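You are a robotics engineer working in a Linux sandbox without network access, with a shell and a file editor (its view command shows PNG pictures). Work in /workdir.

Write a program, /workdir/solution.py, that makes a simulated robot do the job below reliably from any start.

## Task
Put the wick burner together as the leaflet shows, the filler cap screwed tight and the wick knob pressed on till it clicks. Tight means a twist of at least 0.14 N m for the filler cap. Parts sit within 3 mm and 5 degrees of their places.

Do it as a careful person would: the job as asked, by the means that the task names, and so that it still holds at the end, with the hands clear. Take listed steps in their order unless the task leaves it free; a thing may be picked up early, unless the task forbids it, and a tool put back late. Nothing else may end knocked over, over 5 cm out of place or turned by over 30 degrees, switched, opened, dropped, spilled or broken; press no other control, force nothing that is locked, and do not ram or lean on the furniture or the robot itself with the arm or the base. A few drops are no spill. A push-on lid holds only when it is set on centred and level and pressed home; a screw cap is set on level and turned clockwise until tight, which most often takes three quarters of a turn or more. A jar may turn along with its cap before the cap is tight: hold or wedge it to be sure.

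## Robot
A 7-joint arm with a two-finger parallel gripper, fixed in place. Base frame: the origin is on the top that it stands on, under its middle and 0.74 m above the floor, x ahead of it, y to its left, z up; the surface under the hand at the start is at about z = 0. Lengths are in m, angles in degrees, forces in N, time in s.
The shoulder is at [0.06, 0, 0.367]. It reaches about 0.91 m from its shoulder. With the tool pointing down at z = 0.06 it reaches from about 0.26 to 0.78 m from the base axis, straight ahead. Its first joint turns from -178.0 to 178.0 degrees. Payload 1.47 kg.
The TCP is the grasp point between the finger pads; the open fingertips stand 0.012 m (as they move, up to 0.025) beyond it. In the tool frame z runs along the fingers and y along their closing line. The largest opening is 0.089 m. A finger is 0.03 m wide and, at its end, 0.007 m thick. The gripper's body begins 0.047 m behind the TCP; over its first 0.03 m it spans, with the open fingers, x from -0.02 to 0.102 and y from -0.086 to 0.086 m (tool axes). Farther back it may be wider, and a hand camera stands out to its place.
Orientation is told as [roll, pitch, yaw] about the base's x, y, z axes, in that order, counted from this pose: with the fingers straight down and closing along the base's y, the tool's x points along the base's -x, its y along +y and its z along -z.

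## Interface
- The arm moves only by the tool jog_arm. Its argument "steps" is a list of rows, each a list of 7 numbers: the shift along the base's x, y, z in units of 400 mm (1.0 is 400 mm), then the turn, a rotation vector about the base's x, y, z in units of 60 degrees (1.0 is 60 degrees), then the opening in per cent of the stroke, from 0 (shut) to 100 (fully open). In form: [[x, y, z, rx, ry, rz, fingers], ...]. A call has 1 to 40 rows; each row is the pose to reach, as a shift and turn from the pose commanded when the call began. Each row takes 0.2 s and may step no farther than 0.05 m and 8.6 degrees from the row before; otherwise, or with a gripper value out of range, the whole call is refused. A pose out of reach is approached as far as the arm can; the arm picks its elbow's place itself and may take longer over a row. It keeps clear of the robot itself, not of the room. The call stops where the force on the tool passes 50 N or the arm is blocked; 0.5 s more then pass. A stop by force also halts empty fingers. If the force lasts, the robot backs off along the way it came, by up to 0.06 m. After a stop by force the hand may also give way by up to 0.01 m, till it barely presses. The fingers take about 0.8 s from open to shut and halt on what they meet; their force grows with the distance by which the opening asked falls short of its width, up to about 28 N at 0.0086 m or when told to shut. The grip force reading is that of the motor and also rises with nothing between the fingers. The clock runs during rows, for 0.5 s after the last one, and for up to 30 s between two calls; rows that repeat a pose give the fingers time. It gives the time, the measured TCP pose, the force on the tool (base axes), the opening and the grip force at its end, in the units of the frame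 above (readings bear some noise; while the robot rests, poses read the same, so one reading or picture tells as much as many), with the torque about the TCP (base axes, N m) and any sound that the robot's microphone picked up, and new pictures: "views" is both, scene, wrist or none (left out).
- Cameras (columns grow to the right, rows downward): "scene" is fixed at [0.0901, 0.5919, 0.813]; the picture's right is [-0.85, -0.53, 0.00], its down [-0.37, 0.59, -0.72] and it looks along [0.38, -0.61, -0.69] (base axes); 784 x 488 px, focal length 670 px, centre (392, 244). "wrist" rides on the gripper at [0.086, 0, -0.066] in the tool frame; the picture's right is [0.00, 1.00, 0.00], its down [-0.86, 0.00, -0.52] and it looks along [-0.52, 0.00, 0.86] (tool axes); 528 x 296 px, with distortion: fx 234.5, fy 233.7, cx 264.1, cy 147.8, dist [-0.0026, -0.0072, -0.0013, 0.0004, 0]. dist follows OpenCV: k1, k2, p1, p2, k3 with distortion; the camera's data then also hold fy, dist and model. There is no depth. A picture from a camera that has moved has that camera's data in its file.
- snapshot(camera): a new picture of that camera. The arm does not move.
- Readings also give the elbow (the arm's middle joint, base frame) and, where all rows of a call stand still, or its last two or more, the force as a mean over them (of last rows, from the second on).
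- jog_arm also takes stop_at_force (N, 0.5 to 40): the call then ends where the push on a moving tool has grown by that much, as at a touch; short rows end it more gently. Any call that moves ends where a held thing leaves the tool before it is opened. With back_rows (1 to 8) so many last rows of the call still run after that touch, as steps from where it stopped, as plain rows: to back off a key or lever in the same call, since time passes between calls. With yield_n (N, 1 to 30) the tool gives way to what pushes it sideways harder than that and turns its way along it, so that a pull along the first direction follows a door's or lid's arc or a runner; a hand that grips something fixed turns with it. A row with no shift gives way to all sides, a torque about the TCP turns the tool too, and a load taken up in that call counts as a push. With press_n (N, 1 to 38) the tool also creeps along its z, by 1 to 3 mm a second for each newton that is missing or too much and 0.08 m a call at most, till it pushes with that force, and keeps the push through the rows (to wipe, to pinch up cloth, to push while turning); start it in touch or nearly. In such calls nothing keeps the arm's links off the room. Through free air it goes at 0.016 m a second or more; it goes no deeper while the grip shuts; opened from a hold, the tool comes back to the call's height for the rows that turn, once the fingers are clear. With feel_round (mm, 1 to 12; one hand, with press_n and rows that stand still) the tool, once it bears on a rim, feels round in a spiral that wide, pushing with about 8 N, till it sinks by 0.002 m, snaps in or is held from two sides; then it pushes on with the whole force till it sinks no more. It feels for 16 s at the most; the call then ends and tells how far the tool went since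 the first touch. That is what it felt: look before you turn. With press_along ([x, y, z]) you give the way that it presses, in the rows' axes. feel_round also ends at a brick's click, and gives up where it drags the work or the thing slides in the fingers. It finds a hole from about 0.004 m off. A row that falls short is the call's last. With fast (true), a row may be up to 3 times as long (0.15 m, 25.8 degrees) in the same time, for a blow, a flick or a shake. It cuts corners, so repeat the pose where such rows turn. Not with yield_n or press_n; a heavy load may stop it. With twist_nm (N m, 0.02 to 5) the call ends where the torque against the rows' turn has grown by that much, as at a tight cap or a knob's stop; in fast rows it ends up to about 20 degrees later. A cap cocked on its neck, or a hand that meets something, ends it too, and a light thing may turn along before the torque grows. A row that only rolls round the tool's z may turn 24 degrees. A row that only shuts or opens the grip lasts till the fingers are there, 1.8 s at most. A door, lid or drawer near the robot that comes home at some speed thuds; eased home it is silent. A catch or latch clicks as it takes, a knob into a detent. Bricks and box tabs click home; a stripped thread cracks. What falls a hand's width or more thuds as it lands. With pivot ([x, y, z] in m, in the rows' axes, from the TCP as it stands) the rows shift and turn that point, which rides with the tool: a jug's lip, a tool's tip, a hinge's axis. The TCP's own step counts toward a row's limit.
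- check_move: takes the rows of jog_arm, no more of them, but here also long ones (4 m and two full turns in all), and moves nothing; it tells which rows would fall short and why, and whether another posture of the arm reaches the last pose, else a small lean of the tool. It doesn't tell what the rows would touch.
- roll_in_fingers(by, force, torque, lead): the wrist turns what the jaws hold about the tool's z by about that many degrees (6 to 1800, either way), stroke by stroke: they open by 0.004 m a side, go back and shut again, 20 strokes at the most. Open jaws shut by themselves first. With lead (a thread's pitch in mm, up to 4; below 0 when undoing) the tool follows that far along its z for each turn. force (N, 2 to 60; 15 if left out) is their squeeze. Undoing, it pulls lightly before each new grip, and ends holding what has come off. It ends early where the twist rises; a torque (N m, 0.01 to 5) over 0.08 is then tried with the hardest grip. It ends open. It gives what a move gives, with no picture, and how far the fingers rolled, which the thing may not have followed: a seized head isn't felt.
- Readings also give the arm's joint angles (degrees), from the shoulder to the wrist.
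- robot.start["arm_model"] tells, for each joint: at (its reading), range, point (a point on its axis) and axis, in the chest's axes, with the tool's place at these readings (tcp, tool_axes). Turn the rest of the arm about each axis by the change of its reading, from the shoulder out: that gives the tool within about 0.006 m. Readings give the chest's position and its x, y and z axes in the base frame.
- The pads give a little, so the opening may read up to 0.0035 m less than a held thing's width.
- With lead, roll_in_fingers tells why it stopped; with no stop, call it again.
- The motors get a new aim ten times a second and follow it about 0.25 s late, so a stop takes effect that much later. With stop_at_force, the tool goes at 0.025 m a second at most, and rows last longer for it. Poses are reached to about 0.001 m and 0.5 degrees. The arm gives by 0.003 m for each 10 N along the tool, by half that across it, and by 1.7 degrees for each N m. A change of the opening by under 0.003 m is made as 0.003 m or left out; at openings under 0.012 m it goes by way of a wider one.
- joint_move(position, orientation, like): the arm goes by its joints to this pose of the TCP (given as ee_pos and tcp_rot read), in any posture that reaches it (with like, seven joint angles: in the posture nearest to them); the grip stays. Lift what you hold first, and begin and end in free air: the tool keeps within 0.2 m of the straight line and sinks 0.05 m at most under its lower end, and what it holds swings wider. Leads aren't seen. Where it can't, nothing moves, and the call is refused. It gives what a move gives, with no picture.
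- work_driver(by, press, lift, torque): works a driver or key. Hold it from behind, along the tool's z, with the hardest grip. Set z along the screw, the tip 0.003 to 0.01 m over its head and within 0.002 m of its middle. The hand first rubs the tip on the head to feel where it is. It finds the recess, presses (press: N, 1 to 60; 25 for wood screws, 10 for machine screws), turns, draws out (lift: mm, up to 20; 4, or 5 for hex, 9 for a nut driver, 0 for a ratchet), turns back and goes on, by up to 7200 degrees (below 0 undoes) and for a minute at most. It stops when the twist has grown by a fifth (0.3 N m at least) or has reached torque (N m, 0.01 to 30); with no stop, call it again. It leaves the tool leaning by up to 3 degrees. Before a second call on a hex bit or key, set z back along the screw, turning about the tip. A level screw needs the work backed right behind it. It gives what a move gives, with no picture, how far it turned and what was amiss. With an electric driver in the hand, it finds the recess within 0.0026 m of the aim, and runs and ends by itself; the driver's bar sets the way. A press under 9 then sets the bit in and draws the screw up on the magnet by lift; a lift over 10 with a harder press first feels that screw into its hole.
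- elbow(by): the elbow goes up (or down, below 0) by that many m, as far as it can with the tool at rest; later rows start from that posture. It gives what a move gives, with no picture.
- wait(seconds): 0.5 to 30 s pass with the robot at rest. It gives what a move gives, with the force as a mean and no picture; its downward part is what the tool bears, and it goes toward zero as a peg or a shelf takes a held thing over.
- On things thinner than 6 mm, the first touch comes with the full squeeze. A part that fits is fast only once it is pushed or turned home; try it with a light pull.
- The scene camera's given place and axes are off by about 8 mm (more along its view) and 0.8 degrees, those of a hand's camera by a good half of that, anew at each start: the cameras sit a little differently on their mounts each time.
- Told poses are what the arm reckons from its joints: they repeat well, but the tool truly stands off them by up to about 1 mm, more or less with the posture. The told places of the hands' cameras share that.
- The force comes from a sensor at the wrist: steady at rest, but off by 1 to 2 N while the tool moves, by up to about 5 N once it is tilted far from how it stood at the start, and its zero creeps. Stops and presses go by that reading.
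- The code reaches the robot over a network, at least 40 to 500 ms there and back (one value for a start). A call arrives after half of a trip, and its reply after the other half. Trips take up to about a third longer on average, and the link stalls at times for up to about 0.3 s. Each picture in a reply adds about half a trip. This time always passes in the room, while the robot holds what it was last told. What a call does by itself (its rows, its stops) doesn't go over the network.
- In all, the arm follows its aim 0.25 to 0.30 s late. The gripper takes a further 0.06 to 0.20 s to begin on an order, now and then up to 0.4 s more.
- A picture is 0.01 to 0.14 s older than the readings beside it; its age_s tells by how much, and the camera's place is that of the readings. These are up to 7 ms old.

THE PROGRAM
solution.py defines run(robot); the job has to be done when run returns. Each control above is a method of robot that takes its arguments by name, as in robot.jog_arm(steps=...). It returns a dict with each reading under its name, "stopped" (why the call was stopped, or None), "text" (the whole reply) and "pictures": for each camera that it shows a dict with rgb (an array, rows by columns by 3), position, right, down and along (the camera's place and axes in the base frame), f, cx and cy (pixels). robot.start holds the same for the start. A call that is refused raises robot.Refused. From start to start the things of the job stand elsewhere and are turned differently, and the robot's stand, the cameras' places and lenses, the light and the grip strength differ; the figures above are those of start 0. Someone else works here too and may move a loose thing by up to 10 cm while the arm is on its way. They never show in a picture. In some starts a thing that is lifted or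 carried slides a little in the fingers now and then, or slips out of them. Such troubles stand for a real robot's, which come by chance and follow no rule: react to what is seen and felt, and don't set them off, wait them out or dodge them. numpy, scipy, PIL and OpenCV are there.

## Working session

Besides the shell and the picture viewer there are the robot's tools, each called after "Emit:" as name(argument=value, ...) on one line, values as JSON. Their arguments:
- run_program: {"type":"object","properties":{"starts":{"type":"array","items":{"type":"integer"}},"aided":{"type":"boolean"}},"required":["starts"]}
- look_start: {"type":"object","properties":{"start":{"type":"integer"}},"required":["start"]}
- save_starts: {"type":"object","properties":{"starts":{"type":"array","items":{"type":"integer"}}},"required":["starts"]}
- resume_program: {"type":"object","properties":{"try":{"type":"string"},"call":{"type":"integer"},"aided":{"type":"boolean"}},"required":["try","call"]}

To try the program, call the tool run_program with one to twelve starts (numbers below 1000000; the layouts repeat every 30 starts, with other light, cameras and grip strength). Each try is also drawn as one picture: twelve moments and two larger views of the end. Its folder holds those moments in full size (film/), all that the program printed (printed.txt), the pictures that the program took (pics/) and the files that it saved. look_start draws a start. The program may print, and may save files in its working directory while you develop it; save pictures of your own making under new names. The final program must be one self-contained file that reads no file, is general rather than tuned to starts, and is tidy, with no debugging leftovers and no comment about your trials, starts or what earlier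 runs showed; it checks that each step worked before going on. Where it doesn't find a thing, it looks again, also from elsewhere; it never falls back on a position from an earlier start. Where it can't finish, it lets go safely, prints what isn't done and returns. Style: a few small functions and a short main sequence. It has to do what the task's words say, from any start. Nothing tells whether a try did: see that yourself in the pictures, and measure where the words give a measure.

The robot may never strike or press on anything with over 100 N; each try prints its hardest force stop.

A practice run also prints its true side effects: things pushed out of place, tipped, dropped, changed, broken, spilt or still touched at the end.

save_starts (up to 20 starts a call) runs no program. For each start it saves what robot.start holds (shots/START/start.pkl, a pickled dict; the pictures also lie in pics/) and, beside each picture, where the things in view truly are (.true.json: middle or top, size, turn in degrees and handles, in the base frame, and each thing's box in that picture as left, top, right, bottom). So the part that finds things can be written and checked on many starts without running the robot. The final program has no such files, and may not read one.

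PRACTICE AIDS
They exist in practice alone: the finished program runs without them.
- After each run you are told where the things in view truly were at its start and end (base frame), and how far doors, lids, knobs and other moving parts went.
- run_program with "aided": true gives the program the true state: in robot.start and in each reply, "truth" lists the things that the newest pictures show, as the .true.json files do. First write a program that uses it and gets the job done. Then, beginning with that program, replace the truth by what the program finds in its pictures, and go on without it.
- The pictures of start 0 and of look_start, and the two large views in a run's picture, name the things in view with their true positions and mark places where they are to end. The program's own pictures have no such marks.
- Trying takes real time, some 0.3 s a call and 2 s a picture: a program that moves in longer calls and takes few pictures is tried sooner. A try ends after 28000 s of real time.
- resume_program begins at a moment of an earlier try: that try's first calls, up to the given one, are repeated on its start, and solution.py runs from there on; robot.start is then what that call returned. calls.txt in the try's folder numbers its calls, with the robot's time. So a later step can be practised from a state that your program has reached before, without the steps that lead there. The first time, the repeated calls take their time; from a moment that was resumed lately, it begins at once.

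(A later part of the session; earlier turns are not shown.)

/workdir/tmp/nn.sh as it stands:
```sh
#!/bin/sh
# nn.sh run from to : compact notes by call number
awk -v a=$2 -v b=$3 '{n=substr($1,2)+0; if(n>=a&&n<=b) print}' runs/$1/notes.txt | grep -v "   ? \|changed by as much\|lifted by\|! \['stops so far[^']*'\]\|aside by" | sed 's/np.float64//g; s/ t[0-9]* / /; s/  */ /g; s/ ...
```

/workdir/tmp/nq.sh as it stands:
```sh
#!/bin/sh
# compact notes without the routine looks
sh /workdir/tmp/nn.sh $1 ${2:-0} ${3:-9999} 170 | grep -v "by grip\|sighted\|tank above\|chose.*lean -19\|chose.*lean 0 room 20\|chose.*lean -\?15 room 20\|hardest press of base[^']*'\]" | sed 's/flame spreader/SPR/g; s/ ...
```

Emit:
run_program(starts=[168,169,170,171,172,173,174,175,176,177,178,179], aided=true)

```text
start 168: the program ran to its end; ended at 1080 s after 612 calls; force stops 0; side effects: none; picture: runs/042_start168/film.png
truly, at the start (base frame, m): stove tank middle [0.503, -0.095, 0.086], turned -180.0 degrees; stove wick middle [0.318, 0.054, 0.025], turned -165.0 degrees; stove wick middle [0.284, 0.045, 0.025], turned -165.0 degrees; stove wick middle [0.249, 0.036, 0.025], turned -165.0 degrees; stove wick middle [0.328, 0.019, 0.025], turned -165.0 degrees; stove wick middle [0.293, 0.01, 0.025], turned -165.0 degrees; stove wick middle [0.258, 0.001, 0.025], turned -165.0 degrees; narrow burner sleeve middle [0.677, 0.016, 0.036], turned 167.0 degrees; flame spreader middle [0.792, -0.065, 0.012], turned -162.0 degrees; wide burner sleeve middle [0.681, -0.081, 0.039], turned 178.0 degrees; wind shield middle [0.282, -0.117, 0.049], turned -177.0 degrees; pan support middle [0.786, -0.257, 0.013], turned -172.0 degrees; filler cap middle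 [0.828, 0.009, 0.009], turned -146.0 degrees; wick holder middle [0.288, 0.027, 0.011], turned -165.0 degrees; leaflet middle [0.271, -0.335, 0.133], turned -175.0 degrees
truly, at the end (base frame, m): stove tank middle [0.501, -0.095, 0.086], turned 180.0 degrees; stove wick middle [0.518, -0.067, 0.081], turned 25.0 degrees; stove wick middle [0.534, -0.095, 0.081], turned 36.0 degrees; stove wick middle [0.518, -0.124, 0.081], turned -164.0 degrees; stove wick middle [0.468, -0.095, 0.081], turned -176.0 degrees; stove wick middle [0.485, -0.067, 0.081], turned 145.0 degrees; narrow burner sleeve middle [0.502, -0.095, 0.094], turned -168.0 degrees; flame spreader middle [0.502, -0.095, 0.135], turned -162.0 degrees; wide burner sleeve middle [0.501, -0.096, 0.097], turned 162.0 degrees; wind shield middle [0.501, -0.095, 0.101], turned -162.0 degrees; pan support middle [0.502, -0.102, 0.173], turned 180.0 degrees; filler cap middle [0.427, -0.138, 0.062], turned 53.0 degrees; wick knob middle [0.502, -0.009, 0.069], turned 56.0 degrees; wick holder middle [0.288, 0.027, 0.011], turned -165.0 degrees

start 169: the program ran to its end; ended at 1105 s after 604 calls; force stops 0; side effects: none; picture: runs/042_start169/film.png
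truly, at the start (base frame, m): stove tank middle [0.501, -0.05, 0.086], turned -174.0 degrees; stove wick middle [0.335, 0.004, 0.025], turned 163.0 degrees; stove wick middle [0.301, 0.015, 0.025], turned 163.0 degrees; stove wick middle [0.266, 0.025, 0.025], turned 163.0 degrees; stove wick middle [0.325, -0.03, 0.025], turned 163.0 degrees; stove wick middle [0.291, -0.02, 0.025], turned 163.0 degrees; stove wick middle [0.256, -0.01, 0.025], turned 163.0 degrees; narrow burner sleeve middle [0.681, 0.038, 0.036], turned -176.0 degrees; flame spreader middle [0.763, 0.046, 0.012], turned 159.0 degrees; wide burner sleeve middle [0.707, -0.097, 0.039], turned -174.0 degrees; wind shield middle [0.277, -0.164, 0.049], turned -179.0 degrees; pan support middle [0.81, -0.248, 0.013], turned -179.0 degrees; filler cap middle [0.87, -0.106, 0.009], turned -174.0 degrees; wick knob middle [0.186, 0.034, 0.011], turned -171.0 degrees; wick holder middle [0.296, -0.003, 0.011], turned 163.0 degrees
truly, at the end (base frame, m): stove tank middle [0.499, -0.051, 0.086], turned -174.0 degrees; stove wick middle [0.48, -0.024, 0.081], turned 90.0 degrees; stove wick middle [0.519, -0.077, 0.081], turned -152.0 degrees; stove wick middle [0.532, -0.047, 0.081], turned 39.0 degrees; stove wick middle [0.513, -0.02, 0.081], turned 30.0 degrees; narrow burner sleeve middle [0.5, -0.05, 0.094], turned 152.0 degrees; flame spreader middle [0.5, -0.05, 0.135], turned 149.0 degrees; wide burner sleeve middle [0.498, -0.05, 0.097], turned 178.0 degrees; wind shield middle [0.498, -0.05, 0.101], turned 122.0 degrees; pan support middle [0.5, -0.057, 0.173], turned -174.0 degrees; wick knob middle [0.491, 0.035, 0.069], turned 149.0 degrees; wick holder middle [0.296, -0.003, 0.011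], turned 163.0 degrees

start 170: the program ran to its end; ended at 1222 s after 657 calls; force stops 0; side effects: none; picture: runs/042_start170/film.png
truly, at the start (base frame, m): stove tank middle [0.502, -0.063, 0.086], turned -175.0 degrees; stove wick middle [0.332, 0.03, 0.025], turned 160.0 degrees; stove wick middle [0.298, 0.043, 0.025], turned 160.0 degrees; stove wick middle [0.264, 0.055, 0.025], turned 160.0 degrees; stove wick middle [0.32, -0.004, 0.025], turned 160.0 degrees; stove wick middle [0.286, 0.009, 0.025], turned 160.0 degrees; stove wick middle [0.252, 0.021, 0.025], turned 160.0 degrees; narrow burner sleeve middle [0.67, 0.073, 0.036], turned -178.0 degrees; flame spreader middle [0.765, 0.078, 0.012], turned -158.0 degrees; wide burner sleeve middle [0.696, -0.131, 0.039], turned 162.0 degrees; wind shield middle [0.291, -0.12, 0.049], turned 168.0 degrees; pan support middle [0.877, -0.164, 0.013], turned 159.0 degrees; filler cap middle [0.85, 0.019, 0.009], turned 161.0 degrees; wick knob middle [0.159, 0.021, 0.011], turned 157.0 degrees; wick holder middle [0.292, 0.026, 0.011], turned 160.0 degrees
truly, at the end (base frame, m): stove tank middle [0.503, -0.064, 0.086], turned -175.0 degrees; stove wick middle [0.484, -0.037, 0.081], turned 164.0 degrees; stove wick middle [0.522, -0.091, 0.081], turned 165.0 degrees; stove wick middle [0.536, -0.06, 0.081], turned 85.0 degrees; stove wick middle [0.517, -0.034, 0.081], turned -8.0 degrees; narrow burner sleeve middle [0.503, -0.064, 0.094], turned 153.0 degrees; flame spreader middle [0.503, -0.064, 0.135], turned 36.0 degrees; wide burner sleeve middle [0.504, -0.063, 0.097], turned 154.0 degrees; wind shield middle [0.503, -0.064, 0.101], turned 170.0 degrees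; pan support middle [0.503, -0.069, 0.173], turned -175.0 degrees; wick knob middle [0.495, 0.022, 0.069], turned -158.0 degrees; wick holder middle [0.292, 0.026, 0.011], turned 160.0 degrees
flame spreader: the flame spreader has slipped away

start 171: the program ran to its end; ended at 1265 s after 613 calls; force stops 0; side effects: none; picture: runs/042_start171/film.png
truly, at the start (base frame, m): stove tank middle [0.513, -0.089, 0.086], turned -178.0 degrees; stove wick middle [0.371, 0.114, 0.025], turned 180.0 degrees; stove wick middle [0.335, 0.114, 0.025], turned 180.0 degrees; stove wick middle [0.299, 0.115, 0.025], turned 180.0 degrees; stove wick middle [0.37, 0.078, 0.025], turned 180.0 degrees; stove wick middle [0.334, 0.078, 0.025], turned 180.0 degrees; stove wick middle [0.298, 0.079, 0.025], turned 180.0 degrees; narrow burner sleeve middle [0.573, 0.088, 0.036], turned -161.0 degrees; flame spreader middle [0.77, 0.053, 0.012], turned -156.0 degrees; wide burner sleeve middle [0.691, -0.109, 0.039], turned -168.0 degrees; wind shield middle [0.269, -0.103, 0.049], turned 180.0 degrees; pan support middle [0.865, -0.204, 0.013], turned 169.0 degrees; filler cap middle [0.869, 0.02, 0.009], turned -149.0 degrees; wick knob middle [0.202, 0.007, 0.011], turned 161.0 degrees; leaflet middle [0.368, -0.361, 0.133], turned -179.0 degrees; wick holder middle [0.334, 0.096, 0.011], turned 180.0 degrees
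truly, at the end (base frame, m): stove tank middle [0.513, -0.089, 0.086], turned -178.0 degrees; stove wick middle [0.528, -0.06, 0.081], turned 4.0 degrees; stove wick middle [0.545, -0.087, 0.081], turned 3.0 degrees; stove wick middle [0.53, -0.117, 0.081], turned -176.0 degrees; stove wick middle [0.496, -0.061, 0.081], turned 159.0 degrees; narrow burner sleeve middle [0.513, -0.089, 0.094], turned 158.0 degrees; flame spreader middle [0.514, -0.089, 0.135], turned -167.0 degrees; wide burner sleeve middle [0.513, -0.088, 0.097], turned -169.0 degrees; wind shield middle [0.513, -0.089, 0.101], turned -160.0 degrees; pan support middle [0.513, -0.095, 0.173], turned -178.0 degrees; wick knob middle [0.51, -0.003, 0.069], turned -37.0 degrees; wick holder middle [0.335, 0.097, 0.011], turned 179.0 degrees; leaflet middle [0.368, -0.361, 0.133], turned -179.0 degrees

start 172: the program ran to its end; ended at 1027 s after 595 calls; force stops 0; side effects: none; picture: runs/042_start172/film.png
truly, at the start (base frame, m): stove tank middle [0.375, 0.323, 0.086], turned -135.0 degrees; stove wick middle [0.179, 0.264, 0.025], turned -101.0 degrees; stove wick middle [0.172, 0.228, 0.025], turned -101.0 degrees; stove wick middle [0.165, 0.193, 0.025], turned -101.0 degrees; stove wick middle [0.214, 0.257, 0.025], turned -101.0 degrees; stove wick middle [0.207, 0.222, 0.025], turned -101.0 degrees; stove wick middle [0.2, 0.186, 0.025], turned -101.0 degrees; narrow burner sleeve middle [0.496, 0.457, 0.036], turned -156.0 degrees; flame spreader middle [0.607, 0.41, 0.012], turned -148.0 degrees; wide burner sleeve middle [0.582, 0.276, 0.039], turned -140.0 degrees; wind shield middle [0.282, 0.093, 0.049], turned -150.0 degrees; pan support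 middle [0.762, 0.446, 0.013], turned -141.0 degrees; filler cap middle [0.477, 0.573, 0.009], turned -156.0 degrees; wick knob middle [0.173, 0.024, 0.011], turned -174.0 degrees; wick holder middle [0.189, 0.225, 0.011], turned -101.0 degrees
truly, at the end (base frame, m): stove tank middle [0.375, 0.323, 0.086], turned -135.0 degrees; stove wick middle [0.366, 0.355, 0.081], turned 88.0 degrees; stove wick middle [0.399, 0.346, 0.081], turned 95.0 degrees; stove wick middle [0.407, 0.314, 0.081], turned -85.0 degrees; stove wick middle [0.352, 0.3, 0.081], turned -135.0 degrees; stove wick middle [0.344, 0.332, 0.081], turned -145.0 degrees; narrow burner sleeve middle [0.376, 0.323, 0.094], turned 174.0 degrees; flame spreader middle [0.376, 0.323, 0.135], turned -143.0 degrees; wide burner sleeve middle [0.375, 0.322, 0.097], turned -149.0 degrees; wind shield middle [0.375, 0.322, 0.101], turned -134.0 degrees; pan support middle [0.38, 0.319, 0.173], turned -135.0 degrees; wick knob middle [0.314, 0.384, 0.069], turned 149.0 degrees; wick holder middle [0.189, 0.225, 0.011], turned -101.0 degrees

start 173: the program ran to its end; ended at 1197 s after 594 calls; force stops 0; side effects: none; picture: runs/042_start173/film.png
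truly, at the start (base frame, m): stove tank middle [0.506, -0.071, 0.086], turned -177.0 degrees; stove wick middle [0.35, 0.009, 0.025], turned 174.0 degrees; stove wick middle [0.314, 0.013, 0.025], turned 174.0 degrees; stove wick middle [0.279, 0.017, 0.025], turned 174.0 degrees; stove wick middle [0.346, -0.027, 0.025], turned 174.0 degrees; stove wick middle [0.31, -0.023, 0.025], turned 174.0 degrees; stove wick middle [0.275, -0.019, 0.025], turned 174.0 degrees; narrow burner sleeve middle [0.659, 0.006, 0.036], turned 177.0 degrees; flame spreader middle [0.76, 0.011, 0.012], turned 165.0 degrees; wide burner sleeve middle [0.689, -0.106, 0.039], turned -180.0 degrees; wind shield middle [0.303, -0.153, 0.049], turned -169.0 degrees; pan support middle [0.847, -0.205, 0.013], turned -166.0 degrees; filler cap middle [0.785, 0.092, 0.009], turned -149.0 degrees; wick knob middle [0.17, 0.028, 0.011], turned -171.0 degrees; leaflet middle [0.358, -0.384, 0.133], turned -178.0 degrees; wick holder middle [0.312, -0.005, 0.011], turned 174.0 degrees
truly, at the end (base frame, m): stove tank middle [0.506, -0.071, 0.086], turned -177.0 degrees; stove wick middle [0.488, -0.044, 0.081], turned 156.0 degrees; stove wick middle [0.525, -0.099, 0.081], turned 177.0 degrees; stove wick middle [0.538, -0.069, 0.081], turned 18.0 degrees; stove wick middle [0.521, -0.042, 0.081], turned 36.0 degrees; narrow burner sleeve middle [0.507, -0.072, 0.094], turned 147.0 degrees; flame spreader middle [0.507, -0.072, 0.135], turned 155.0 degrees; wide burner sleeve middle [0.506, -0.072, 0.097], turned 179.0 degrees; wind shield middle [0.505, -0.072, 0.101], turned -50.0 degrees; pan support middle [0.507, -0.077, 0.173], turned -177.0 degrees; wick knob middle [0.502,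 0.015, 0.069], turned -11.0 degrees; wick holder middle [0.312, -0.005, 0.011], turned 174.0 degrees

start 174: the program ran to its end; ended at 1106 s after 611 calls; force stops 0; side effects: none; picture: runs/042_start174/film.png
truly, at the start (base frame, m): stove tank middle [0.298, -0.421, 0.086], turned 131.0 degrees; stove wick middle [0.267, -0.192, 0.025], turned 112.0 degrees; stove wick middle [0.253, -0.159, 0.025], turned 112.0 degrees; stove wick middle [0.24, -0.126, 0.025], turned 112.0 degrees; stove wick middle [0.234, -0.206, 0.025], turned 112.0 degrees; stove wick middle [0.22, -0.172, 0.025], turned 112.0 degrees; stove wick middle [0.206, -0.139, 0.025], turned 112.0 degrees; narrow burner sleeve middle [0.503, -0.368, 0.036], turned 117.0 degrees; flame spreader middle [0.603, -0.514, 0.012], turned 133.0 degrees; wide burner sleeve middle [0.414, -0.555, 0.039], turned 135.0 degrees; wind shield middle [0.091, -0.3, 0.049], turned 116.0 degrees; pan support middle [0.483, -0.707, 0.013], turned 125.0 degrees; filler cap middle [0.584, -0.61, 0.009], turned 121.0 degrees; wick knob middle [0.117, -0.144, 0.011], turned 153.0 degrees; leaflet middle [-0.012, -0.538, 0.133], turned 129.0 degrees
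truly, at the end (base frame, m): stove tank middle [0.298, -0.42, 0.086], turned 130.0 degrees; stove wick middle [0.309, -0.39, 0.081], turned 112.0 degrees; stove wick middle [0.277, -0.396, 0.081], turned 85.0 degrees; stove wick middle [0.287, -0.452, 0.081], turned 134.0 degrees; stove wick middle [0.319, -0.446, 0.081], turned -37.0 degrees; stove wick middle [0.33, -0.415, 0.081], turned -35.0 degrees; narrow burner sleeve middle [0.299, -0.421, 0.094], turned 77.0 degrees; flame spreader middle [0.298, -0.421, 0.135], turned 112.0 degrees; wide burner sleeve middle [0.297, -0.42, 0.097], turned 112.0 degrees; wind shield middle [0.299, -0.421, 0.101], turned -123.0 degrees; pan support middle [0.293, -0.425, 0.173], turned 130.0 degrees; filler cap middle [0.217, -0.391, 0.062], turned 3.0 degrees; wick knob middle [0.364, -0.365, 0.069], turned -31.0 degrees; wick holder middle [0.237, -0.166, 0.011], turned 112.0 degrees

start 175: the program ran to its end; ended at 1189 s after 668 calls; force stops 0; side effects: none; picture: runs/042_start175/film.png
truly, at the start (base frame, m): stove tank middle [0.51, -0.058, 0.086], turned -176.0 degrees; stove wick middle [0.331, 0.012, 0.025], turned -174.0 degrees; stove wick middle [0.295, 0.008, 0.025], turned -174.0 degrees; stove wick middle [0.259, 0.004, 0.025], turned -174.0 degrees; stove wick middle [0.335, -0.024, 0.025], turned -174.0 degrees; stove wick middle [0.299, -0.028, 0.025], turned -174.0 degrees; stove wick middle [0.263, -0.032, 0.025], turned -174.0 degrees; narrow burner sleeve middle [0.707, 0.002, 0.036], turned 179.0 degrees; flame spreader middle [0.759, 0.082, 0.012], turned 148.0 degrees; wide burner sleeve middle [0.699, -0.095, 0.039], turned -178.0 degrees; wind shield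 middle [0.304, -0.148, 0.049], turned -171.0 degrees; pan support middle [0.85, -0.224, 0.013], turned -177.0 degrees; filler cap middle [0.791, -0.074, 0.009], turned 155.0 degrees; wick knob middle [0.19, 0.1, 0.011], turned -176.0 degrees; leaflet middle [0.46, -0.361, 0.133], turned 173.0 degrees; wick holder middle [0.297, -0.01, 0.011], turned -174.0 degrees
truly, at the end (base frame, m): stove tank middle [0.509, -0.058, 0.086], turned -177.0 degrees; stove wick middle [0.49, -0.03, 0.081], turned 164.0 degrees; stove wick middle [0.494, -0.088, 0.081], turned -81.0 degrees; stove wick middle [0.527, -0.085, 0.081], turned -157.0 degrees; stove wick middle [0.542, -0.055, 0.081], turned -12.0 degrees; stove wick middle [0.524, -0.028, 0.081], turned 150.0 degrees; narrow burner sleeve middle [0.509, -0.058, 0.094], turned 105.0 degrees; flame spreader middle [0.51, -0.057, 0.135], turned 138.0 degrees; wide burner sleeve middle [0.509, -0.057, 0.097], turned -180.0 degrees; wind shield middle [0.508, -0.058, 0.101], turned 118.0 degrees; pan support middle [0.509, -0.064, 0.173], turned -177.0 degrees; filler cap middle [0.437, -0.105, 0.062], turned 9.0 degrees; wick knob middle [0.504, 0.028, 0.069], turned -175.0 degrees; wick holder middle [0.297, -0.01, 0.011], turned -174.0 degrees

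start 176: the program ran to its end; ended at 1187 s after 603 calls; force stops 0; side effects: none; picture: runs/042_start176/film.png
truly, at the start (base frame, m): stove tank middle [0.505, -0.047, 0.086], turned -177.0 degrees; stove wick middle [0.321, 0.095, 0.025], turned -159.0 degrees; stove wick middle [0.287, 0.082, 0.025], turned -159.0 degrees; stove wick middle [0.254, 0.069, 0.025], turned -159.0 degrees; stove wick middle [0.334, 0.062, 0.025], turned -159.0 degrees; stove wick middle [0.3, 0.049, 0.025], turned -159.0 degrees; stove wick middle [0.267, 0.036, 0.025], turned -159.0 degrees; narrow burner sleeve middle [0.667, -0.01, 0.036], turned 178.0 degrees; flame spreader middle [0.669, 0.082, 0.012], turned -178.0 degrees; wide burner sleeve middle [0.683, -0.109, 0.039], turned -175.0 degrees; wind shield middle [0.284, -0.122, 0.049], turned 179.0 degrees; pan support middle [0.861, -0.224, 0.013], turned -148.0 degrees; filler cap middle [0.737, 0.015, 0.009], turned 167.0 degrees; wick knob middle [0.193, -0.005, 0.011], turned 175.0 degrees; leaflet middle [0.434, -0.39, 0.133], turned 176.0 degrees
truly, at the end (base frame, m): stove tank middle [0.506, -0.047, 0.086], turned -177.0 degrees; stove wick middle [0.521, -0.017, 0.081], turned -26.0 degrees; stove wick middle [0.539, -0.045, 0.081], turned 34.0 degrees; stove wick middle [0.524, -0.075, 0.081], turned -166.0 degrees; stove wick middle [0.491, -0.077, 0.081], turned 144.0 degrees; stove wick middle [0.473, -0.049, 0.081], turned -175.0 degrees; narrow burner sleeve middle [0.506, -0.047, 0.094], turned -162.0 degrees; flame spreader middle [0.506, -0.047, 0.135], turned 172.0 degrees; wide burner sleeve middle [0.506, -0.048, 0.097], turned -165.0 degrees; wind shield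 middle [0.507, -0.047, 0.101], turned -82.0 degrees; pan support middle [0.506, -0.055, 0.173], turned -177.0 degrees; filler cap middle [0.434, -0.094, 0.062], turned 177.0 degrees; wick knob middle [0.501, 0.039, 0.069], turned -67.0 degrees; leaflet middle [0.434, -0.39, 0.133], turned 176.0 degrees; wick holder middle [0.294, 0.066, 0.011], turned -159.0 degrees
wind shield: the grip missed

start 177: the program ran to its end; ended at 2073 s after 1078 calls; force stops 0; side effects: none; picture: runs/042_start177/film.png
truly, at the start (base frame, m): stove tank middle [0.494, 0.059, 0.086], turned -176.0 degrees; stove wick middle [0.31, 0.147, 0.025], turned -155.0 degrees; stove wick middle [0.277, 0.132, 0.025], turned -155.0 degrees; stove wick middle [0.245, 0.116, 0.025], turned -155.0 degrees; stove wick middle [0.325, 0.114, 0.025], turned -155.0 degrees; stove wick middle [0.293, 0.099, 0.025], turned -155.0 degrees; stove wick middle [0.26, 0.084, 0.025], turned -155.0 degrees; narrow burner sleeve middle [0.68, 0.182, 0.036], turned -150.0 degrees; flame spreader middle [0.76, 0.094, 0.012], turned -176.0 degrees; wide burner sleeve middle [0.717, -0.003, 0.039], turned -178.0 degrees; wind shield middle [0.27, -0.048, 0.049], turned -174.0 degrees; pan support middle [0.889, -0.078, 0.013], turned 152.0 degrees; filler cap middle [0.869, 0.166, 0.009], turned -150.0 degrees; wick knob middle [0.276, 0.205, 0.011], turned 177.0 degrees; wick holder middle [0.285, 0.115, 0.011], turned -155.0 degrees
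truly, at the end (base frame, m): stove tank middle [0.494, 0.059, 0.086], turned -177.0 degrees; stove wick middle [0.509, 0.089, 0.081], turned -142.0 degrees; stove wick middle [0.528, 0.062, 0.081], turned 48.0 degrees; stove wick middle [0.512, 0.032, 0.081], turned -171.0 degrees; stove wick middle [0.48, 0.03, 0.081], turned 139.0 degrees; stove wick middle [0.462, 0.057, 0.081], turned -171.0 degrees; stove wick middle [0.476, 0.087, 0.081], turned -136.0 degrees; narrow burner sleeve middle [0.494, 0.06, 0.094], turned 169.0 degrees; flame spreader middle [0.76, 0.094, 0.012], turned -176.0 degrees; wide burner sleeve middle [0.657, 0.194, 0.044], turned -163.0 degrees; wind shield middle [0.27, -0.048, 0.049], turned -174.0 degrees; pan support middle [0.89, -0.078, 0.013], turned 152.0 degrees; filler cap middle [0.423, 0.012, 0.062], turned 118.0 degrees; wick knob middle [0.489, 0.145, 0.069], turned 146.0 degrees; wick holder middle [0.285, 0.115, 0.011], turned -155.0 degrees
wide sleeve: the wide sleeve has slipped away
wide sleeve: it is out of reach
wide sleeve: the wide sleeve is not to be seen
wide sleeve: the grip missed
wide sleeve: the grip missed
wide sleeve: the grip missed
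wide sleeve: there is no good grip
wide sleeve: it is out of reach
Not done: wide sleeve, flame spreader, wind shield, pan support (the wide sleeve could not be fitted)

start 178: the program ran to its end; ended at 987 s after 557 calls; force stops 0; side effects: none; picture: runs/042_start178/film.png
truly, at the start (base frame, m): stove tank middle [0.502, -0.097, 0.086], turned -175.0 degrees; stove wick middle [0.435, 0.109, 0.025], turned -179.0 degrees; stove wick middle [0.399, 0.109, 0.025], turned -179.0 degrees; stove wick middle [0.363, 0.109, 0.025], turned -179.0 degrees; stove wick middle [0.436, 0.073, 0.025], turned -179.0 degrees; stove wick middle [0.4, 0.073, 0.025], turned -179.0 degrees; stove wick middle [0.364, 0.073, 0.025], turned -179.0 degrees; narrow burner sleeve middle [0.606, 0.06, 0.036], turned -171.0 degrees; flame spreader middle [0.731, 0.09, 0.012], turned -148.0 degrees; wide burner sleeve middle [0.687, -0.104, 0.039], turned -169.0 degrees; wind shield middle [0.264, -0.15, 0.049], turned -173.0 degrees; pan support middle [0.864, -0.187, 0.013], turned -178.0 degrees; filler cap middle [0.8, 0.012, 0.009], turned 174.0 degrees; wick knob middle [0.254, 0.074, 0.011], turned 178.0 degrees; wick holder middle [0.4, 0.091, 0.011], turned -179.0 degrees
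truly, at the end (base frame, m): stove tank middle [0.503, -0.098, 0.086], turned -175.0 degrees; stove wick middle [0.517, -0.069, 0.081], turned 160.0 degrees; stove wick middle [0.536, -0.096, 0.081], turned -154.0 degrees; stove wick middle [0.522, -0.125, 0.081], turned -174.0 degrees; stove wick middle [0.484, -0.072, 0.081], turned 163.0 degrees; narrow burner sleeve middle [0.502, -0.099, 0.094], turned 165.0 degrees; flame spreader middle [0.503, -0.099, 0.135], turned -167.0 degrees; wide burner sleeve middle [0.503, -0.098, 0.097], turned -169.0 degrees; wind shield middle [0.502, -0.099, 0.101], turned -153.0 degrees; pan support middle [0.503, -0.104, 0.173], turned -175.0 degrees; wick knob middle [0.495, -0.013, 0.069], turned 159.0 degrees; wick holder middle [0.4, 0.09, 0.011], turned -180.0 degrees; leaflet middle [0.472, -0.377, 0.133], turned -167.0 degrees

start 179: the program ran to its end; ended at 1102 s after 648 calls; force stops 0; side effects: none; picture: runs/042_start179/film.png
truly, at the start (base frame, m): stove tank middle [0.3, -0.393, 0.086], turned 132.0 degrees; stove wick middle [0.259, -0.207, 0.025], turned 124.0 degrees; stove wick middle [0.238, -0.177, 0.025], turned 124.0 degrees; stove wick middle [0.218, -0.147, 0.025], turned 124.0 degrees; stove wick middle [0.229, -0.227, 0.025], turned 124.0 degrees; stove wick middle [0.209, -0.197, 0.025], turned 124.0 degrees; stove wick middle [0.188, -0.168, 0.025], turned 124.0 degrees; narrow burner sleeve middle [0.432, -0.521, 0.036], turned 153.0 degrees; flame spreader middle [0.568, -0.496, 0.012], turned 130.0 degrees; wide burner sleeve middle [0.33, -0.624, 0.039], turned 153.0 degrees; wind shield middle [0.125, -0.287, 0.049], turned 133.0 degrees; pan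 support middle [0.456, -0.734, 0.013], turned 138.0 degrees; filler cap middle [0.614, -0.621, 0.009], turned 148.0 degrees; wick knob middle [0.078, -0.15, 0.011], turned 145.0 degrees; leaflet middle [-0.053, -0.422, 0.133], turned 138.0 degrees; wick holder middle [0.223, -0.187, 0.011], turned 124.0 degrees
truly, at the end (base frame, m): stove tank middle [0.299, -0.393, 0.086], turned 132.0 degrees; stove wick middle [0.331, -0.387, 0.081], turned -34.0 degrees; stove wick middle [0.32, -0.418, 0.081], turned -31.0 degrees; stove wick middle [0.288, -0.425, 0.081], turned 127.0 degrees; stove wick middle [0.309, -0.362, 0.081], turned 102.0 degrees; narrow burner sleeve middle [0.299, -0.394, 0.094], turned 133.0 degrees; flame spreader middle [0.299, -0.395, 0.135], turned 120.0 degrees; wide burner sleeve middle [0.299, -0.393, 0.097], turned 145.0 degrees; wind shield middle [0.298, -0.392, 0.101], turned -117.0 degrees; pan support middle [0.294, -0.397, 0.173], turned 132.0 degrees; wick knob middle [0.363, -0.336, 0.069], turned 173.0 degrees; wick holder middle [0.223, -0.187, 0.011], turned 124.0 degrees
```

```bash
cd /workdir && python tmp/chk.py 042 2>&1 | tail -30; sh tmp/nq.sh 042_start177 | awk '/===== wide/{f=1} f' | cut -c1-150 | head -130
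```

```text
168 13 max off 1.1 dz -1..0 tilt 0 twist [0.23] ['1105.0'] ['True'] [] ['cpu 110']
169 13 max off 1.4 dz -1..0 tilt 0 twist [0.23] ['1040.0'] ['True'] [] ['cpu 109']
170 13 max off 1.6 dz -1..0 tilt 0 twist [0.22] ['1020.0'] ['True'] [] ['cpu 106']
171 13 max off 1.3 dz -1..0 tilt 0 twist [0.23] ['1080.0'] ['True'] [] ['cpu 104']
172 13 max off 1.0 dz -1..0 tilt 0 twist [0.23] ['1020.0'] ['True'] [] ['cpu 96']
173 13 max off 1.4 dz -1..0 tilt 0 twist [0.21] ['1040.0'] ['True'] [] ['cpu 99']
174 13 max off 1.4 dz -1..0 tilt 0 twist [0.22] ['1020.0'] ['True'] [] ['cpu 108']
175 13 max off 1.4 dz -1..0 tilt 0 twist [0.24] ['1200.0'] ['True'] [] ['cpu 99']
176 13 max off 1.5 dz -1..0 tilt 0 twist [0.33] ['1080.0'] ['True'] [] ['cpu 103']
177 13 max off 416.6 dz -160..0 tilt 90 twist [0.21] ['1200.0'] ['True'] [('wide sleeve', [211.6, -67.0, 90.0]), ('flame spreader', [268.3, -123.0, 0.0]), ('wind shield', [248.2, -52.0, 0.0]), ('pan support', [416.6, -160.0, 0.0])] ['cpu 262']
178 13 max off 1.4 dz -1..0 tilt 0 twist [0.25] ['1170.0'] ['True'] [] ['cpu 96']
179 13 max off 2.0 dz -1..0 tilt 0 twist [0.21] ['1200.0'] ['True'] [('flame spreader', [2.0, 0.0, 0.0])] ['cpu 105']
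#467 ===== wide sleeve
#471 wide sleeve above 0.50 [ 0.716 -0.003]  [ 0.9 -0.4] tilt 0
#474 wide sleeve look 0.52 drawback 0 width 6 [ 0.717 -0.002]  [-0.1 -0.9] tilt 0
#477 gap 0.0055 [-0.1, 0.5, -0.7]
#482 ! ['heard: thud', 'stopped in row 13: the held thing left the tool; 
#482 TROUBLE wide sleeve the wide sleeve has slipped away
#483 wide sleeve trouble [ 0.717 -0.002]  [-131.1 -43.9 27. ] tilt 96
#488 wide sleeve above 0.47 [ 0.742 -0.125]  [ 0.7 -0.8 -12. ] tilt 90
#496 examined 2 [0.11, 0.11, 0.44, 0.42]
#496 wide sleeve examined lying [ 0.74 -0.126]  [ 3.2 0.1 -12. ] tilt 90
#498 TROUBLE wide sleeve it is out of reach
#499 wide sleeve trouble [ 0.74 -0.126]  [ 3.2 0.1 -12. ] tilt 90
#508 wide sleeve above 0.41 [ 0.743 -0.125]  [ 0.3 -0.7 -12. ] tilt 90
#517 examined 1 [0.16, 0.16, 0.48, 0.47]
#517 wide sleeve examined lying [ 0.742 -0.126]  [ 1. 0.4 -12. ] tilt 90
#520 chose #0 of 2 twist -55 lean 35 room 16.4  [ 25. 37. -30. 115. -44. 17. 98.]
#521 wide sleeve look 0.37 drawback 70 width 6 [ 0.74 -0.122]  [ 2.7 -4.2 -12. ] tilt 90
#524 gap 0.0045 [1.0, -0.6, 1.2]
#530 chose #0 of 8 twist -1 lean 35 room 5.9  [-16. 29. 10. 134. 17. -18. -16.]
#530 aside at [ 0.7162 -0.0709 0. 0. 0. 80. ]
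#534 foot above seat 1.0 [0.4, 0.2, 0.4]
#541 wide sleeve above 0.35 [ 0.714 -0.077]  [-0.2 -1.3 -5. ] tilt 90
#545 wide sleeve above 0.38 [ 0.706 -0.093]  [ 8.2 14.7 -5. ] tilt 90
#552 examined 2 [0.18, 0.21, 0.22, 0.22]
#552 wide sleeve examined lying [ 0.727 -0.079]  [-13. 1.4 -5. ] tilt 90
#564 wide sleeve scan 0.32 [ 0.714 -0.076]  [ 0.4 -2. -5. ] tilt 90
#568 wide sleeve above 0.28 [ 0.714 -0.079]  [-0.4 0.7 -5. ] tilt 90
#584 examined 3 [0.17, 0.17, 0.26, 0.26]
#584 wide sleeve examined lying [ 0.713 -0.08]  [ 0.9 2. -5. ] tilt 90
#598 wide sleeve scan 0.28 [ 0.711 -0.077]  [ 3.3 -1.5 -5. ] tilt 90
#602 wide sleeve above 0.28 [ 0.712 -0.079]  [ 2.3 1.3 -5. ] tilt 90
#613 examined 3 [0.17, 0.18, 0.25, 0.14]
#613 wide sleeve examined lying [ 0.709 -0.074]  [ 4.6 -3.7 -5. ] tilt 90
#613 TROUBLE wide sleeve the wide sleeve is not to be seen
#614 wide sleeve trouble [ 0.709 -0.074]  [ 4.6 -3.7 -5. ] tilt 90
#622 wide sleeve above 0.35 [ 0.714 -0.077]  [ 0.3 -1.4 -5. ] tilt 90
#625 wide sleeve above 0.36 [ 0.714 -0.077]  [-0.4 -1.2 -5. ] tilt 90
#637 wide sleeve scan 0.33 [ 0.714 -0.076]  [ 0.1 -1.9 -5. ] tilt 90
#640 wide sleeve above 0.54 [ 0.714 -0.079]  [-0.3 0.9 -5. ] tilt 90
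#652 examined 3 [0.17, 0.18, 0.26, 0.2]
#652 wide sleeve examined lying [ 0.713 -0.087]  [ 1.1 8.8 -5. ] tilt 90
#666 wide sleeve scan 0.25 [ 0.528 -0.167]  [186. 88.9 -5. ] tilt 90
#670 wide sleeve above 0.41 [ 0.732 -0.081]  [-18.1 3.5 -5. ] tilt 90
#678 examined 1 [0.18, 0.17, 0.46, 0.49]
#678 wide sleeve examined lying [ 0.714 -0.08]  [-0.3 2.1 -5. ] tilt 90
#681 chose #0 of 2 twist 3 lean 35 room 2.5  [-26. 31. 21. 133. 29. -20. -33.]
#682 wide sleeve look 0.37 drawback 70 width 6 [ 0.709 -0.078]  [ 4.6 -0.5 -5. ] tilt 90
#685 gap 0.004 [0.0, -0.3, -0.2]
#691 chose #0 of 5 twist 22 lean 35 room 6.5  [ -9. 30. 6. 117. 98. 6. -111.]
#691 aside at [ 0.7195 -0.0249 0. 0. 0. 280. ]
#695 foot above seat -0.6 [-0.1, 0.7, 0.4]
#702 wide sleeve above 0.43 [ 0.722 -0.024]  [-1.1 1.5 -9. ] tilt 90
#709 examined 1 [0.18, 0.15, 0.36, 0.31]
#709 wide sleeve examined lying [ 0.721 -0.028]  [ 0.2 5.6 -9. ] tilt 90
#713 chose #0 of 1 twist 38 lean 35 room 15.1  [-38. 35. 30. 118. 59. 4. -96.]
#714 wide sleeve look 0.27 drawback 70 width 6 [ 0.719 -0.025]  [ 2.3 2.6 -9. ] tilt 90
#717 gap 0.0 [0.3, 0.5, -0.6]
#717 TROUBLE wide sleeve the grip missed
#718 wide sleeve trouble [ 0.721 -0.028]  [ 5.2 15.6 -9. ] tilt 90
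#725 wide sleeve above 0.45 [ 0.726 -0.013]  [-0.1 0.7 -9. ] tilt 90
#731 examined 1 [0.2, 0.19, 0.4, 0.38]
#731 wide sleeve examined lying [ 0.726 -0.019]  [ 0.4 6.8 -9. ] tilt 90
#734 chose #0 of 2 twist 32 lean 35 room 1.9  [ -33. 33. 37. 122. 81. -2. -111.]
#735 wide sleeve look 0.16 drawback 70 width 6 [ 0.73 -0.019]  [-3.8 7.3 -9. ] tilt 90
#738 gap 0.0 [0.2, 0.4, -0.6]
#738 TROUBLE wide sleeve the grip missed
#739 wide sleeve trouble [ 0.726 -0.019]  [ 0.4 7.8 -9. ] tilt 90
#746 wide sleeve above 0.41 [ 0.725 -0.009]  [ 1.1 -1.8 -9. ] tilt 90
#756 examined 2 [0.2, 0.16, 0.28, 0.25]
#756 wide sleeve examined lying [ 0.727 -0.02]  [-1. 8.6 -9. ] tilt 90
#759 chose #0 of 2 twist 17 lean 35 room 2.6  [-36. 37. 45. 127. 53. -17. -76.]
#760 wide sleeve look 0.20 drawback 70 width 6 [ 0.726 -0.014]  [-0.2 3.3 -9. ] tilt 90
#763 gap 0.0 [0.1, 0.1, -0.5]
#763 TROUBLE wide sleeve the grip missed
#764 wide sleeve trouble [ 0.727 -0.02]  [ 4. 8.6 -9. ] tilt 90
#772 wide sleeve above 0.31 [ 0.73 -0.015]  [ 1.3 3.6 -9. ] tilt 90
#775 wide sleeve above 0.56 [ 0.732 -0.014]  [-1. 3. -9.] tilt 90
#781 examined 1 [0.14, 0.14, 0.32, 0.32]
#781 wide sleeve examined lying [ 0.73 -0.015]  [ 0.6 4.2 -9. ] tilt 90
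#784 chose #0 of 1 twist 11 lean 35 room 2.1  [-22. 32. 25. 132. 15. -17. -31.]
#785 wide sleeve look 0.27 drawback 70 width 6 [ 0.727 -0.009]  [ 4.2 -1.5 -9. ] tilt 90
#788 gap 0.0025 [0.1, 0.0, -0.4]
#794 chose #0 of 3 twist -66 lean 35 room 19.7  [ 33. 42. -23. 101. -36. 30. 98.]
#794 aside at [ 0.7195 -0.0249 0. 0. 0. 220. ]
#798 foot above seat -0.6 [0.1, -0.4, 1.0]
#805 wide sleeve above 0.48 [ 0.722 -0.028]  [-0.2 -1.1 -9. ] tilt 90
#814 examined 1 [0.15, 0.12, 0.33, 0.34]
#814 wide sleeve examined lying [ 0.719 -0.032]  [ 3.4 3.4 -9. ] tilt 90
#817 chose #0 of 1 twist -74 lean 35 room 20.0  [ 40. 50. -32. 94. -18. 35. 92.]
#818 wide sleeve look 0.27 drawback 70 width 6 [ 0.719 -0.025]  [ 3.3 -3.9 -9. ] tilt 90
#821 gap 0.0032 [0.5, 0.0, -0.5]
#827 chose #0 of 3 twist -66 lean 35 room 17.0  [ 42. 45. -33. 103. -24. 26. 90.]
#827 aside at [ 0.7195 -0.0249 0. 0. 0. 40. ]
#831 foot above seat -0.3 [0.8, 0.1, 1.0]
#838 wide sleeve above 0.53 [ 0.719 -0.026]  [-1.3 -1.3 -9. ] tilt 90
#846 examined 1 [0.24, 0.23, 0.38, 0.38]
#846 wide sleeve examined lying [ 0.716 -0.029]  [ 2. 2.4 -9. ] tilt 90
#849 chose #0 of 1 twist -68 lean 35 room 19.3  [ 47. 48. -38. 102. -12. 26. 84.]
#850 wide sleeve look 0.36 drawback 70 width 6 [ 0.715 -0.023]  [ 3.3 -3.8 -9. ] tilt 90
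#853 gap 0.0025 [0.9, 0.0, -0.7]
#859 chose #0 of 3 twist 13 lean 35 room 8.9  [ 15. 29. -10. 119. 116. 7. -117.]
#859 aside at [ 0.7195 -0.0249 0. 0. 0. 100. ]
#867 foot above seat 0.2 [0.8, 0.1, 0.1]
#875 wide sleeve above 0.40 [ 0.724 -0.028]  [ 0.2 -1.3 -4. ] tilt 90
#885 examined 2 [0.2, 0.21, 0.19, 0.15]
#885 wide sleeve examined standing [ 0.72 -0.032]  [ 4.2 3.3 -4. ] tilt 90
#889 wide sleeve above 0.25 [ 0.722 -0.029]  [ 1.9 -0.1 -4. ] tilt 90
#901 wide sleeve scan 0.38 [ 0.723 -0.027]  [ 0.6 -1.9 -4. ] tilt 90
#905 wide sleeve above 0.28 [ 0.723 -0.029]  [ 1.4 0.1 -4. ] tilt 90
#912 examined 1 [0.19, 0.18, 0.34, 0.38]
#912 wide sleeve examined lying [ 0.724 -0.034]  [-0.4 4.6 -4. ] tilt 90
#915 chose #0 of 2 twist 35 lean 35 room 12.2  [ -17. 32. 9. 115. 78. 12. -105.]
#916 wide sleeve look 0.29 drawback 70 width 6 [ 0.719 -0.027]  [ 5.4 -1.6 -4. ] tilt 90
#919 gap 0.0027 [1.4, 0.5, 1.7]
#926 chose #0 of 7 twist 165 lean 35 room 12.5  [ -62. 37. -16. 100. 17. 79. -176.]
#926 aside at [ 0.1611 -0.3141 0. 0. 0.]
#930 foot above seat 1.2 [0.7, 1.4, 0.3]
#939 wide sleeve above 0.38 [ 0.161 -0.313]  [-1.7 -1.4 -8. ] tilt 90
#945 examined 2 [0.16, 0.14, 0.42, 0.4]
#945 wide sleeve examined lying [ 0.159 -0.313]  [-0.4 -0.7 -8. ] tilt 90
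#947 chose #0 of 2 twist -6 lean -34 room 20.0  [-50. 40. -38. 105. 24. 80. -12.]
#948 wide sleeve look 0.40 drawback 0 width 6 [ 0.158 -0.311]  [ 1.2 -2.8 -8. ] tilt 90
#951 gap 0.004 [0.8, 0.8, -0.3]
#958 chose #0 of 21 twist -69 lean -34 room 14.8  [ 5. 50. -10. 79. 41. 73. 47.]
#958 aside at [ 0.6597 0.193 0. 0. 0. 20. ]
#964 foot above seat -1.0 [1.1, 1.2, 0.2]
#972 wide sleeve above 0.44 [0.659 0.195]  [ 0. -1.3 -10. ] tilt 90
#988 examined 4 [0.11, 0.1, 0.31, 0.34]
#988 wide sleeve examined lying [0.659 0.196]  [ 0.1 -1.7 -10. ] tilt 90
#991 chose #0 of 4 twist 72 lean -34 room 20.0  [ 31. 47. 10. 84. -43. 69. -48.]
```

View /workdir/runs/042_start177/film.png

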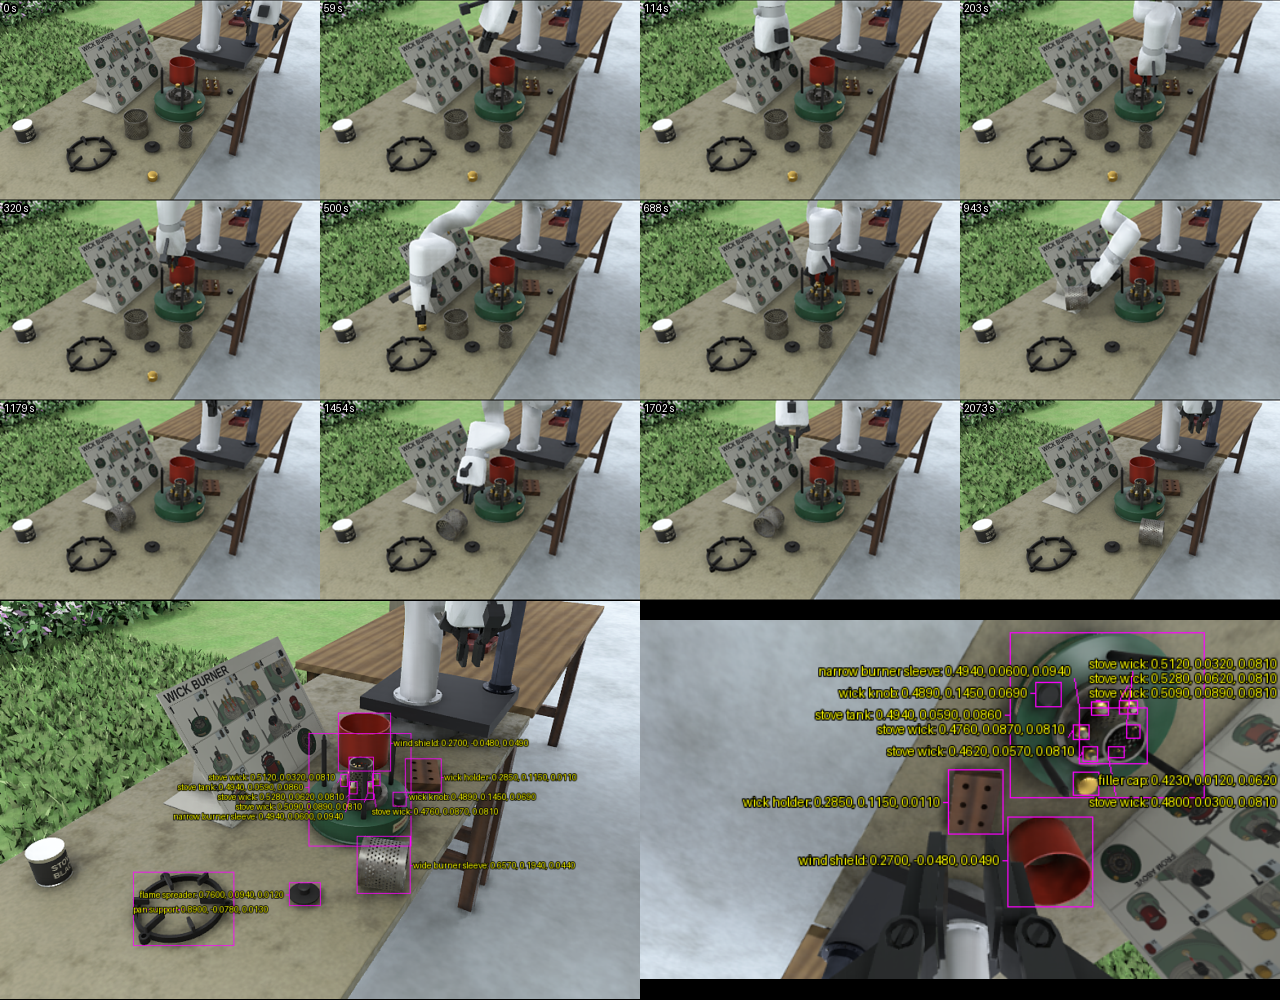

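```bash
cd /workdir && sh tmp/nq.sh 042_start177 | awk '/^#991/{f=1} f' | cut -c1-150 | head -40; cat tmp/tp2.py; cat dev/devlog.py; cat tmp/nq.sh tmp/nn.sh
```

```text
#991 chose #0 of 4 twist 72 lean -34 room 20.0  [ 31. 47. 10. 84. -43. 69. -48.]
#992 wide sleeve look 0.30 drawback 0 width 6 [0.659 0.195]  [ -0.4 -1. -10. ] tilt 90
#995 gap 0.0047 [1.1, -0.4, 0.2]
#998 TROUBLE wide sleeve there is no good grip
#999 wide sleeve trouble [0.659 0.195]  [-13.4 43. 71. ] tilt 89
#1004 chose #1 of 16 twist 73 lean -34 room 20.0  [ 30. 47. 11. 84. -43. 69. -49.]
#1004 aside at [ 0.6597 0.193 0. 0. 0. 200. ]
#1008 foot above seat 2.5 [1.0, -0.1, -0.6]
#1015 wide sleeve above 0.59 [0.66 0.198]  [-0.1 -0.8 -9. ] tilt 90
#1031 examined 4 [0.1, 0.09, 0.3, 0.29]
#1031 wide sleeve examined lying [0.66 0.197]  [-0.4 0.3 -9. ] tilt 90
#1034 chose #0 of 3 twist 79 lean -34 room 20.0  [ 32. 61. 10. 60. -44. 74. -60.]
#1035 wide sleeve look 0.33 drawback 0 width 6 [0.66 0.199]  [ 0.2 -1.8 -9. ] tilt 90
#1038 gap 0.004 [1.5, -0.3, 0.3]
#1045 chose #1 of 21 twist 75 lean -34 room 20.0  [ 32. 66. 10. 49. -41. 80. -60.]
#1045 aside at [ 0.6597 0.193 0. 0. 0. 200. ]
#1049 foot above seat -0.7 [1.1, -0.4, 0.5]
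#1056 wide sleeve above 0.45 [0.66 0.196]  [-2.5 -1.6 -9. ] tilt 90
#1071 examined 4 [0.11, 0.09, 0.25, 0.28]
#1071 wide sleeve examined lying [0.654 0.194]  [ 3.4 -0.2 -9. ] tilt 90
#1072 TROUBLE wide sleeve it is out of reach
#1073 wide sleeve trouble [0.654 0.194]  [ 3.4 -0.2 -9. ] tilt 90
#1078 cpu 262
import sys; sys.path.insert(0,'/workdir/tmp')
from sv import *
import time,json
def choose(options,gap,solids,hover,laden=None):
    hand=hand_points(gap); laden=hand if laden is None else np.vstack([hand,laden])
    R=[(burden(hand,laden,t,a,solids,hover)+d,k) for k,(t,a,d) in enumerate(options)]
    R=sorted(r for r in R if r[0]<np.inf); return R
class A: pass
for d in sorted(glob.glob('/workdir/runs/02[56]_*'))[int(sys.argv[1])::6]:
    run=d.split('/')[-1]; b,T,L,m=bench_of(run); out=[]
    for o in ['wind shield','pan support','flame spreader','wick holder']:
        on=TRUE.get(o,o)
        if on in T: b.put(o,upright([*T[on][0]['centre'][:2],0],T[on][0]['yaw'] if o=='wick holder' else 0))
    for name in ('flame spreader','pan support'):
        if name=='pan support': b.poses.pop('wind shield',0)
        t0=time.time(); part=FALLEN[name][0]; b.parts[name],b.shapes[name]=part,part.shape
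        if len(sys.argv)>2 and name=='flame spreader': part=eval('part._replace(%s)'%sys.argv[2])
        places=[upright(at,y) for at in free_places(b,name,SHOULDER) for y in range(0,360,20)]; S=b.solids(name)
        rel=sorted(relayings(part,places,S),key=lambda e:e[1]); p,c=rel[0]
        G=list(grips(part,p)); R=choose(G,part.width+.01,S,HOVER)
        t,a,dr=G[R[0][1]]; arm=A(); arm.part=part; arm.hold=in_hand(t,a,p)
        O=list(tippings(arm,places)); R2=choose([(*hand_for(arm.hold,q+upright(.002*UP)),dd) for q,dd in O],part.width+.006,S,HOVER,placed(hull_points(part.shape),arm.hold))
        t2,a2=hand_for(arm.hold,O[R2[0][1]][0]) if R2 else (t,a)
        out.append('%s: %d pl %d relay, grip %.0f, %d tips %.0f/%.0f r%.2f z%.3f %s %.0fs'%(name[-6:],len(places)/18,sum(c<1500 for _,c in rel),np.degrees(np.arcsin(a[2,0])),len(R2),np.degrees(np.arcsin(a2[2,0])),twist_of(t2,a2),apart(t2,SHOULDER),t2[2],np.round(posture(t2,a2)[0]),time.time()-t0))
        b.poses.pop(name,0); b.shapes[name]=PARTS[name].shape
    print(run[9:],int(run[9:])%30,' | '.join(out),flush=True)
import pickle,time
LOG=[]; TXT=[]; SPY=[]; T0=time.process_time()
def note(*a): TXT.append(('#%d t%.0f '%(SPY[0].n,SPY[0].last['time_s']) if SPY else '')+' '.join(str(x) for x in a))
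def things(rep):
    D={}
    for t in rep.get('truth') or []: D.setdefault(t['name'],[]).append(t)
    return D
class Spy:
    def __init__(s,robot): s._r=robot; s.start=robot.start; s.Refused=robot.Refused; s.last=s.seen=robot.start; s.tag=''; s.n=0; s.verbose=False; SPY[:]=[s]; LOG[:]=[('start',robot.start)]; TXT[:]=[]; s.known=things(robot.start); s.calls=[]
    def __getattr__(s,name):
        f=getattr(s._r,name)
        def g(**kw):
            s.n+=1; rep=f(**kw)
            if name=='snapshot':
                s.seen=rep; s.known.update(things(rep))
                LOG.append((s.tag,dict(s.last,pictures=rep['pictures'],truth=rep.get('truth'),call=s.n)))
            elif name!='check_move':
                s.last=rep
                extra=[l for l in rep['text'].split('\n') if l.split(':')[0] not in ('time_s','ee_pos','tcp_rot','force','ft_torque','finger_gap','grip_force','joint angles','elbow','chest position','chest axes','mean force','stops so far',"joints allow a turn about the tool's z of")]
                line='#%d %s t=%.0f %s %s F %s T %s gap %s %s J %s %s %s'%(s.n,name[:4],rep['time_s'],rep['ee_pos'],rep['tcp_rot'],rep['force'],rep['ft_torque'],rep['finger_gap'],rep['grip_force'],rep['joint angles'],{k:v for k,v in kw.items() if k!='steps'} or '',extra or '')
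                s.calls.append(line)
                if extra: note('   !',extra)
            return rep
        return g
def dump():
    note('cpu %.0f'%(time.process_time()-T0))
    pickle.dump(LOG,open('log.pkl','wb')); open('notes.txt','w').write('\n'.join(TXT)+'\n'); open('moves.txt','w').write('\n'.join(SPY[0].calls)+'\n')

np.set_printoptions(suppress=True,linewidth=200,precision=4)
TRUE={'tank':'stove tank','narrow sleeve':'narrow burner sleeve','wide sleeve':'wide burner sleeve',**{f'wick {k}':'stove wick' for k in range(1,7)}}
def report(arm,name,pose,what,**more):
    ts=arm.robot.known.get(TRUE.get(name,name))
    LOG[-1][1].setdefault('est',[]).append((name,what,np.array(pose),more)) if isinstance(LOG[-1][1],dict) else 0
    if not ts: return note(name,what,pose)
    t=min(ts,key=lambda t:np.linalg.norm(np.array(t['centre'])-pose[:3]))
    note(name,what,pose[:3].round(3),'true-est',((np.r_[t['centre'][:2],t['foot_top_z'][0]]-pose[:3])*1e3).round(1),'tilt',t['tilt'],'yaw',t['yaw'],pose[3:].round(1),'' if TRUE.get(name,name) in things(arm.robot.seen) else '(old)')
def check_hold(arm, what):
    if not arm.robot.known: return
    arm.robot.tag = arm.part.name + " " + what
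    arm.shot(); report(arm, arm.part.name, arm.carried, what + " by grip", hold=arm.hold.copy())


#!/bin/sh
# compact notes without the routine looks
sh /workdir/tmp/nn.sh $1 ${2:-0} ${3:-9999} 170 | grep -v "by grip\|sighted\|tank above\|chose.*lean -19\|chose.*lean 0 room 20\|chose.*lean -\?15 room 20\|hardest press of base[^']*'\]" | sed 's/flame spreader/SPR/g; s/pan support/SUP/g; s/ yaw .*//; s/ 0\. \]/]/g; s/the commanded pose.*//' | cut -c1-${4:-130}
#!/bin/sh
# nn.sh run from to : compact notes by call number
awk -v a=$2 -v b=$3 '{n=substr($1,2)+0; if(n>=a&&n<=b) print}' runs/$1/notes.txt | grep -v "   ? \|changed by as much\|lifted by\|! \['stops so far[^']*'\]\|aside by" | sed 's/np.float64//g; s/ t[0-9]* / /; s/  */ /g; s/posture \[[^]]*\]//; s/true-est//' | cut -c1-${4:-140}
```

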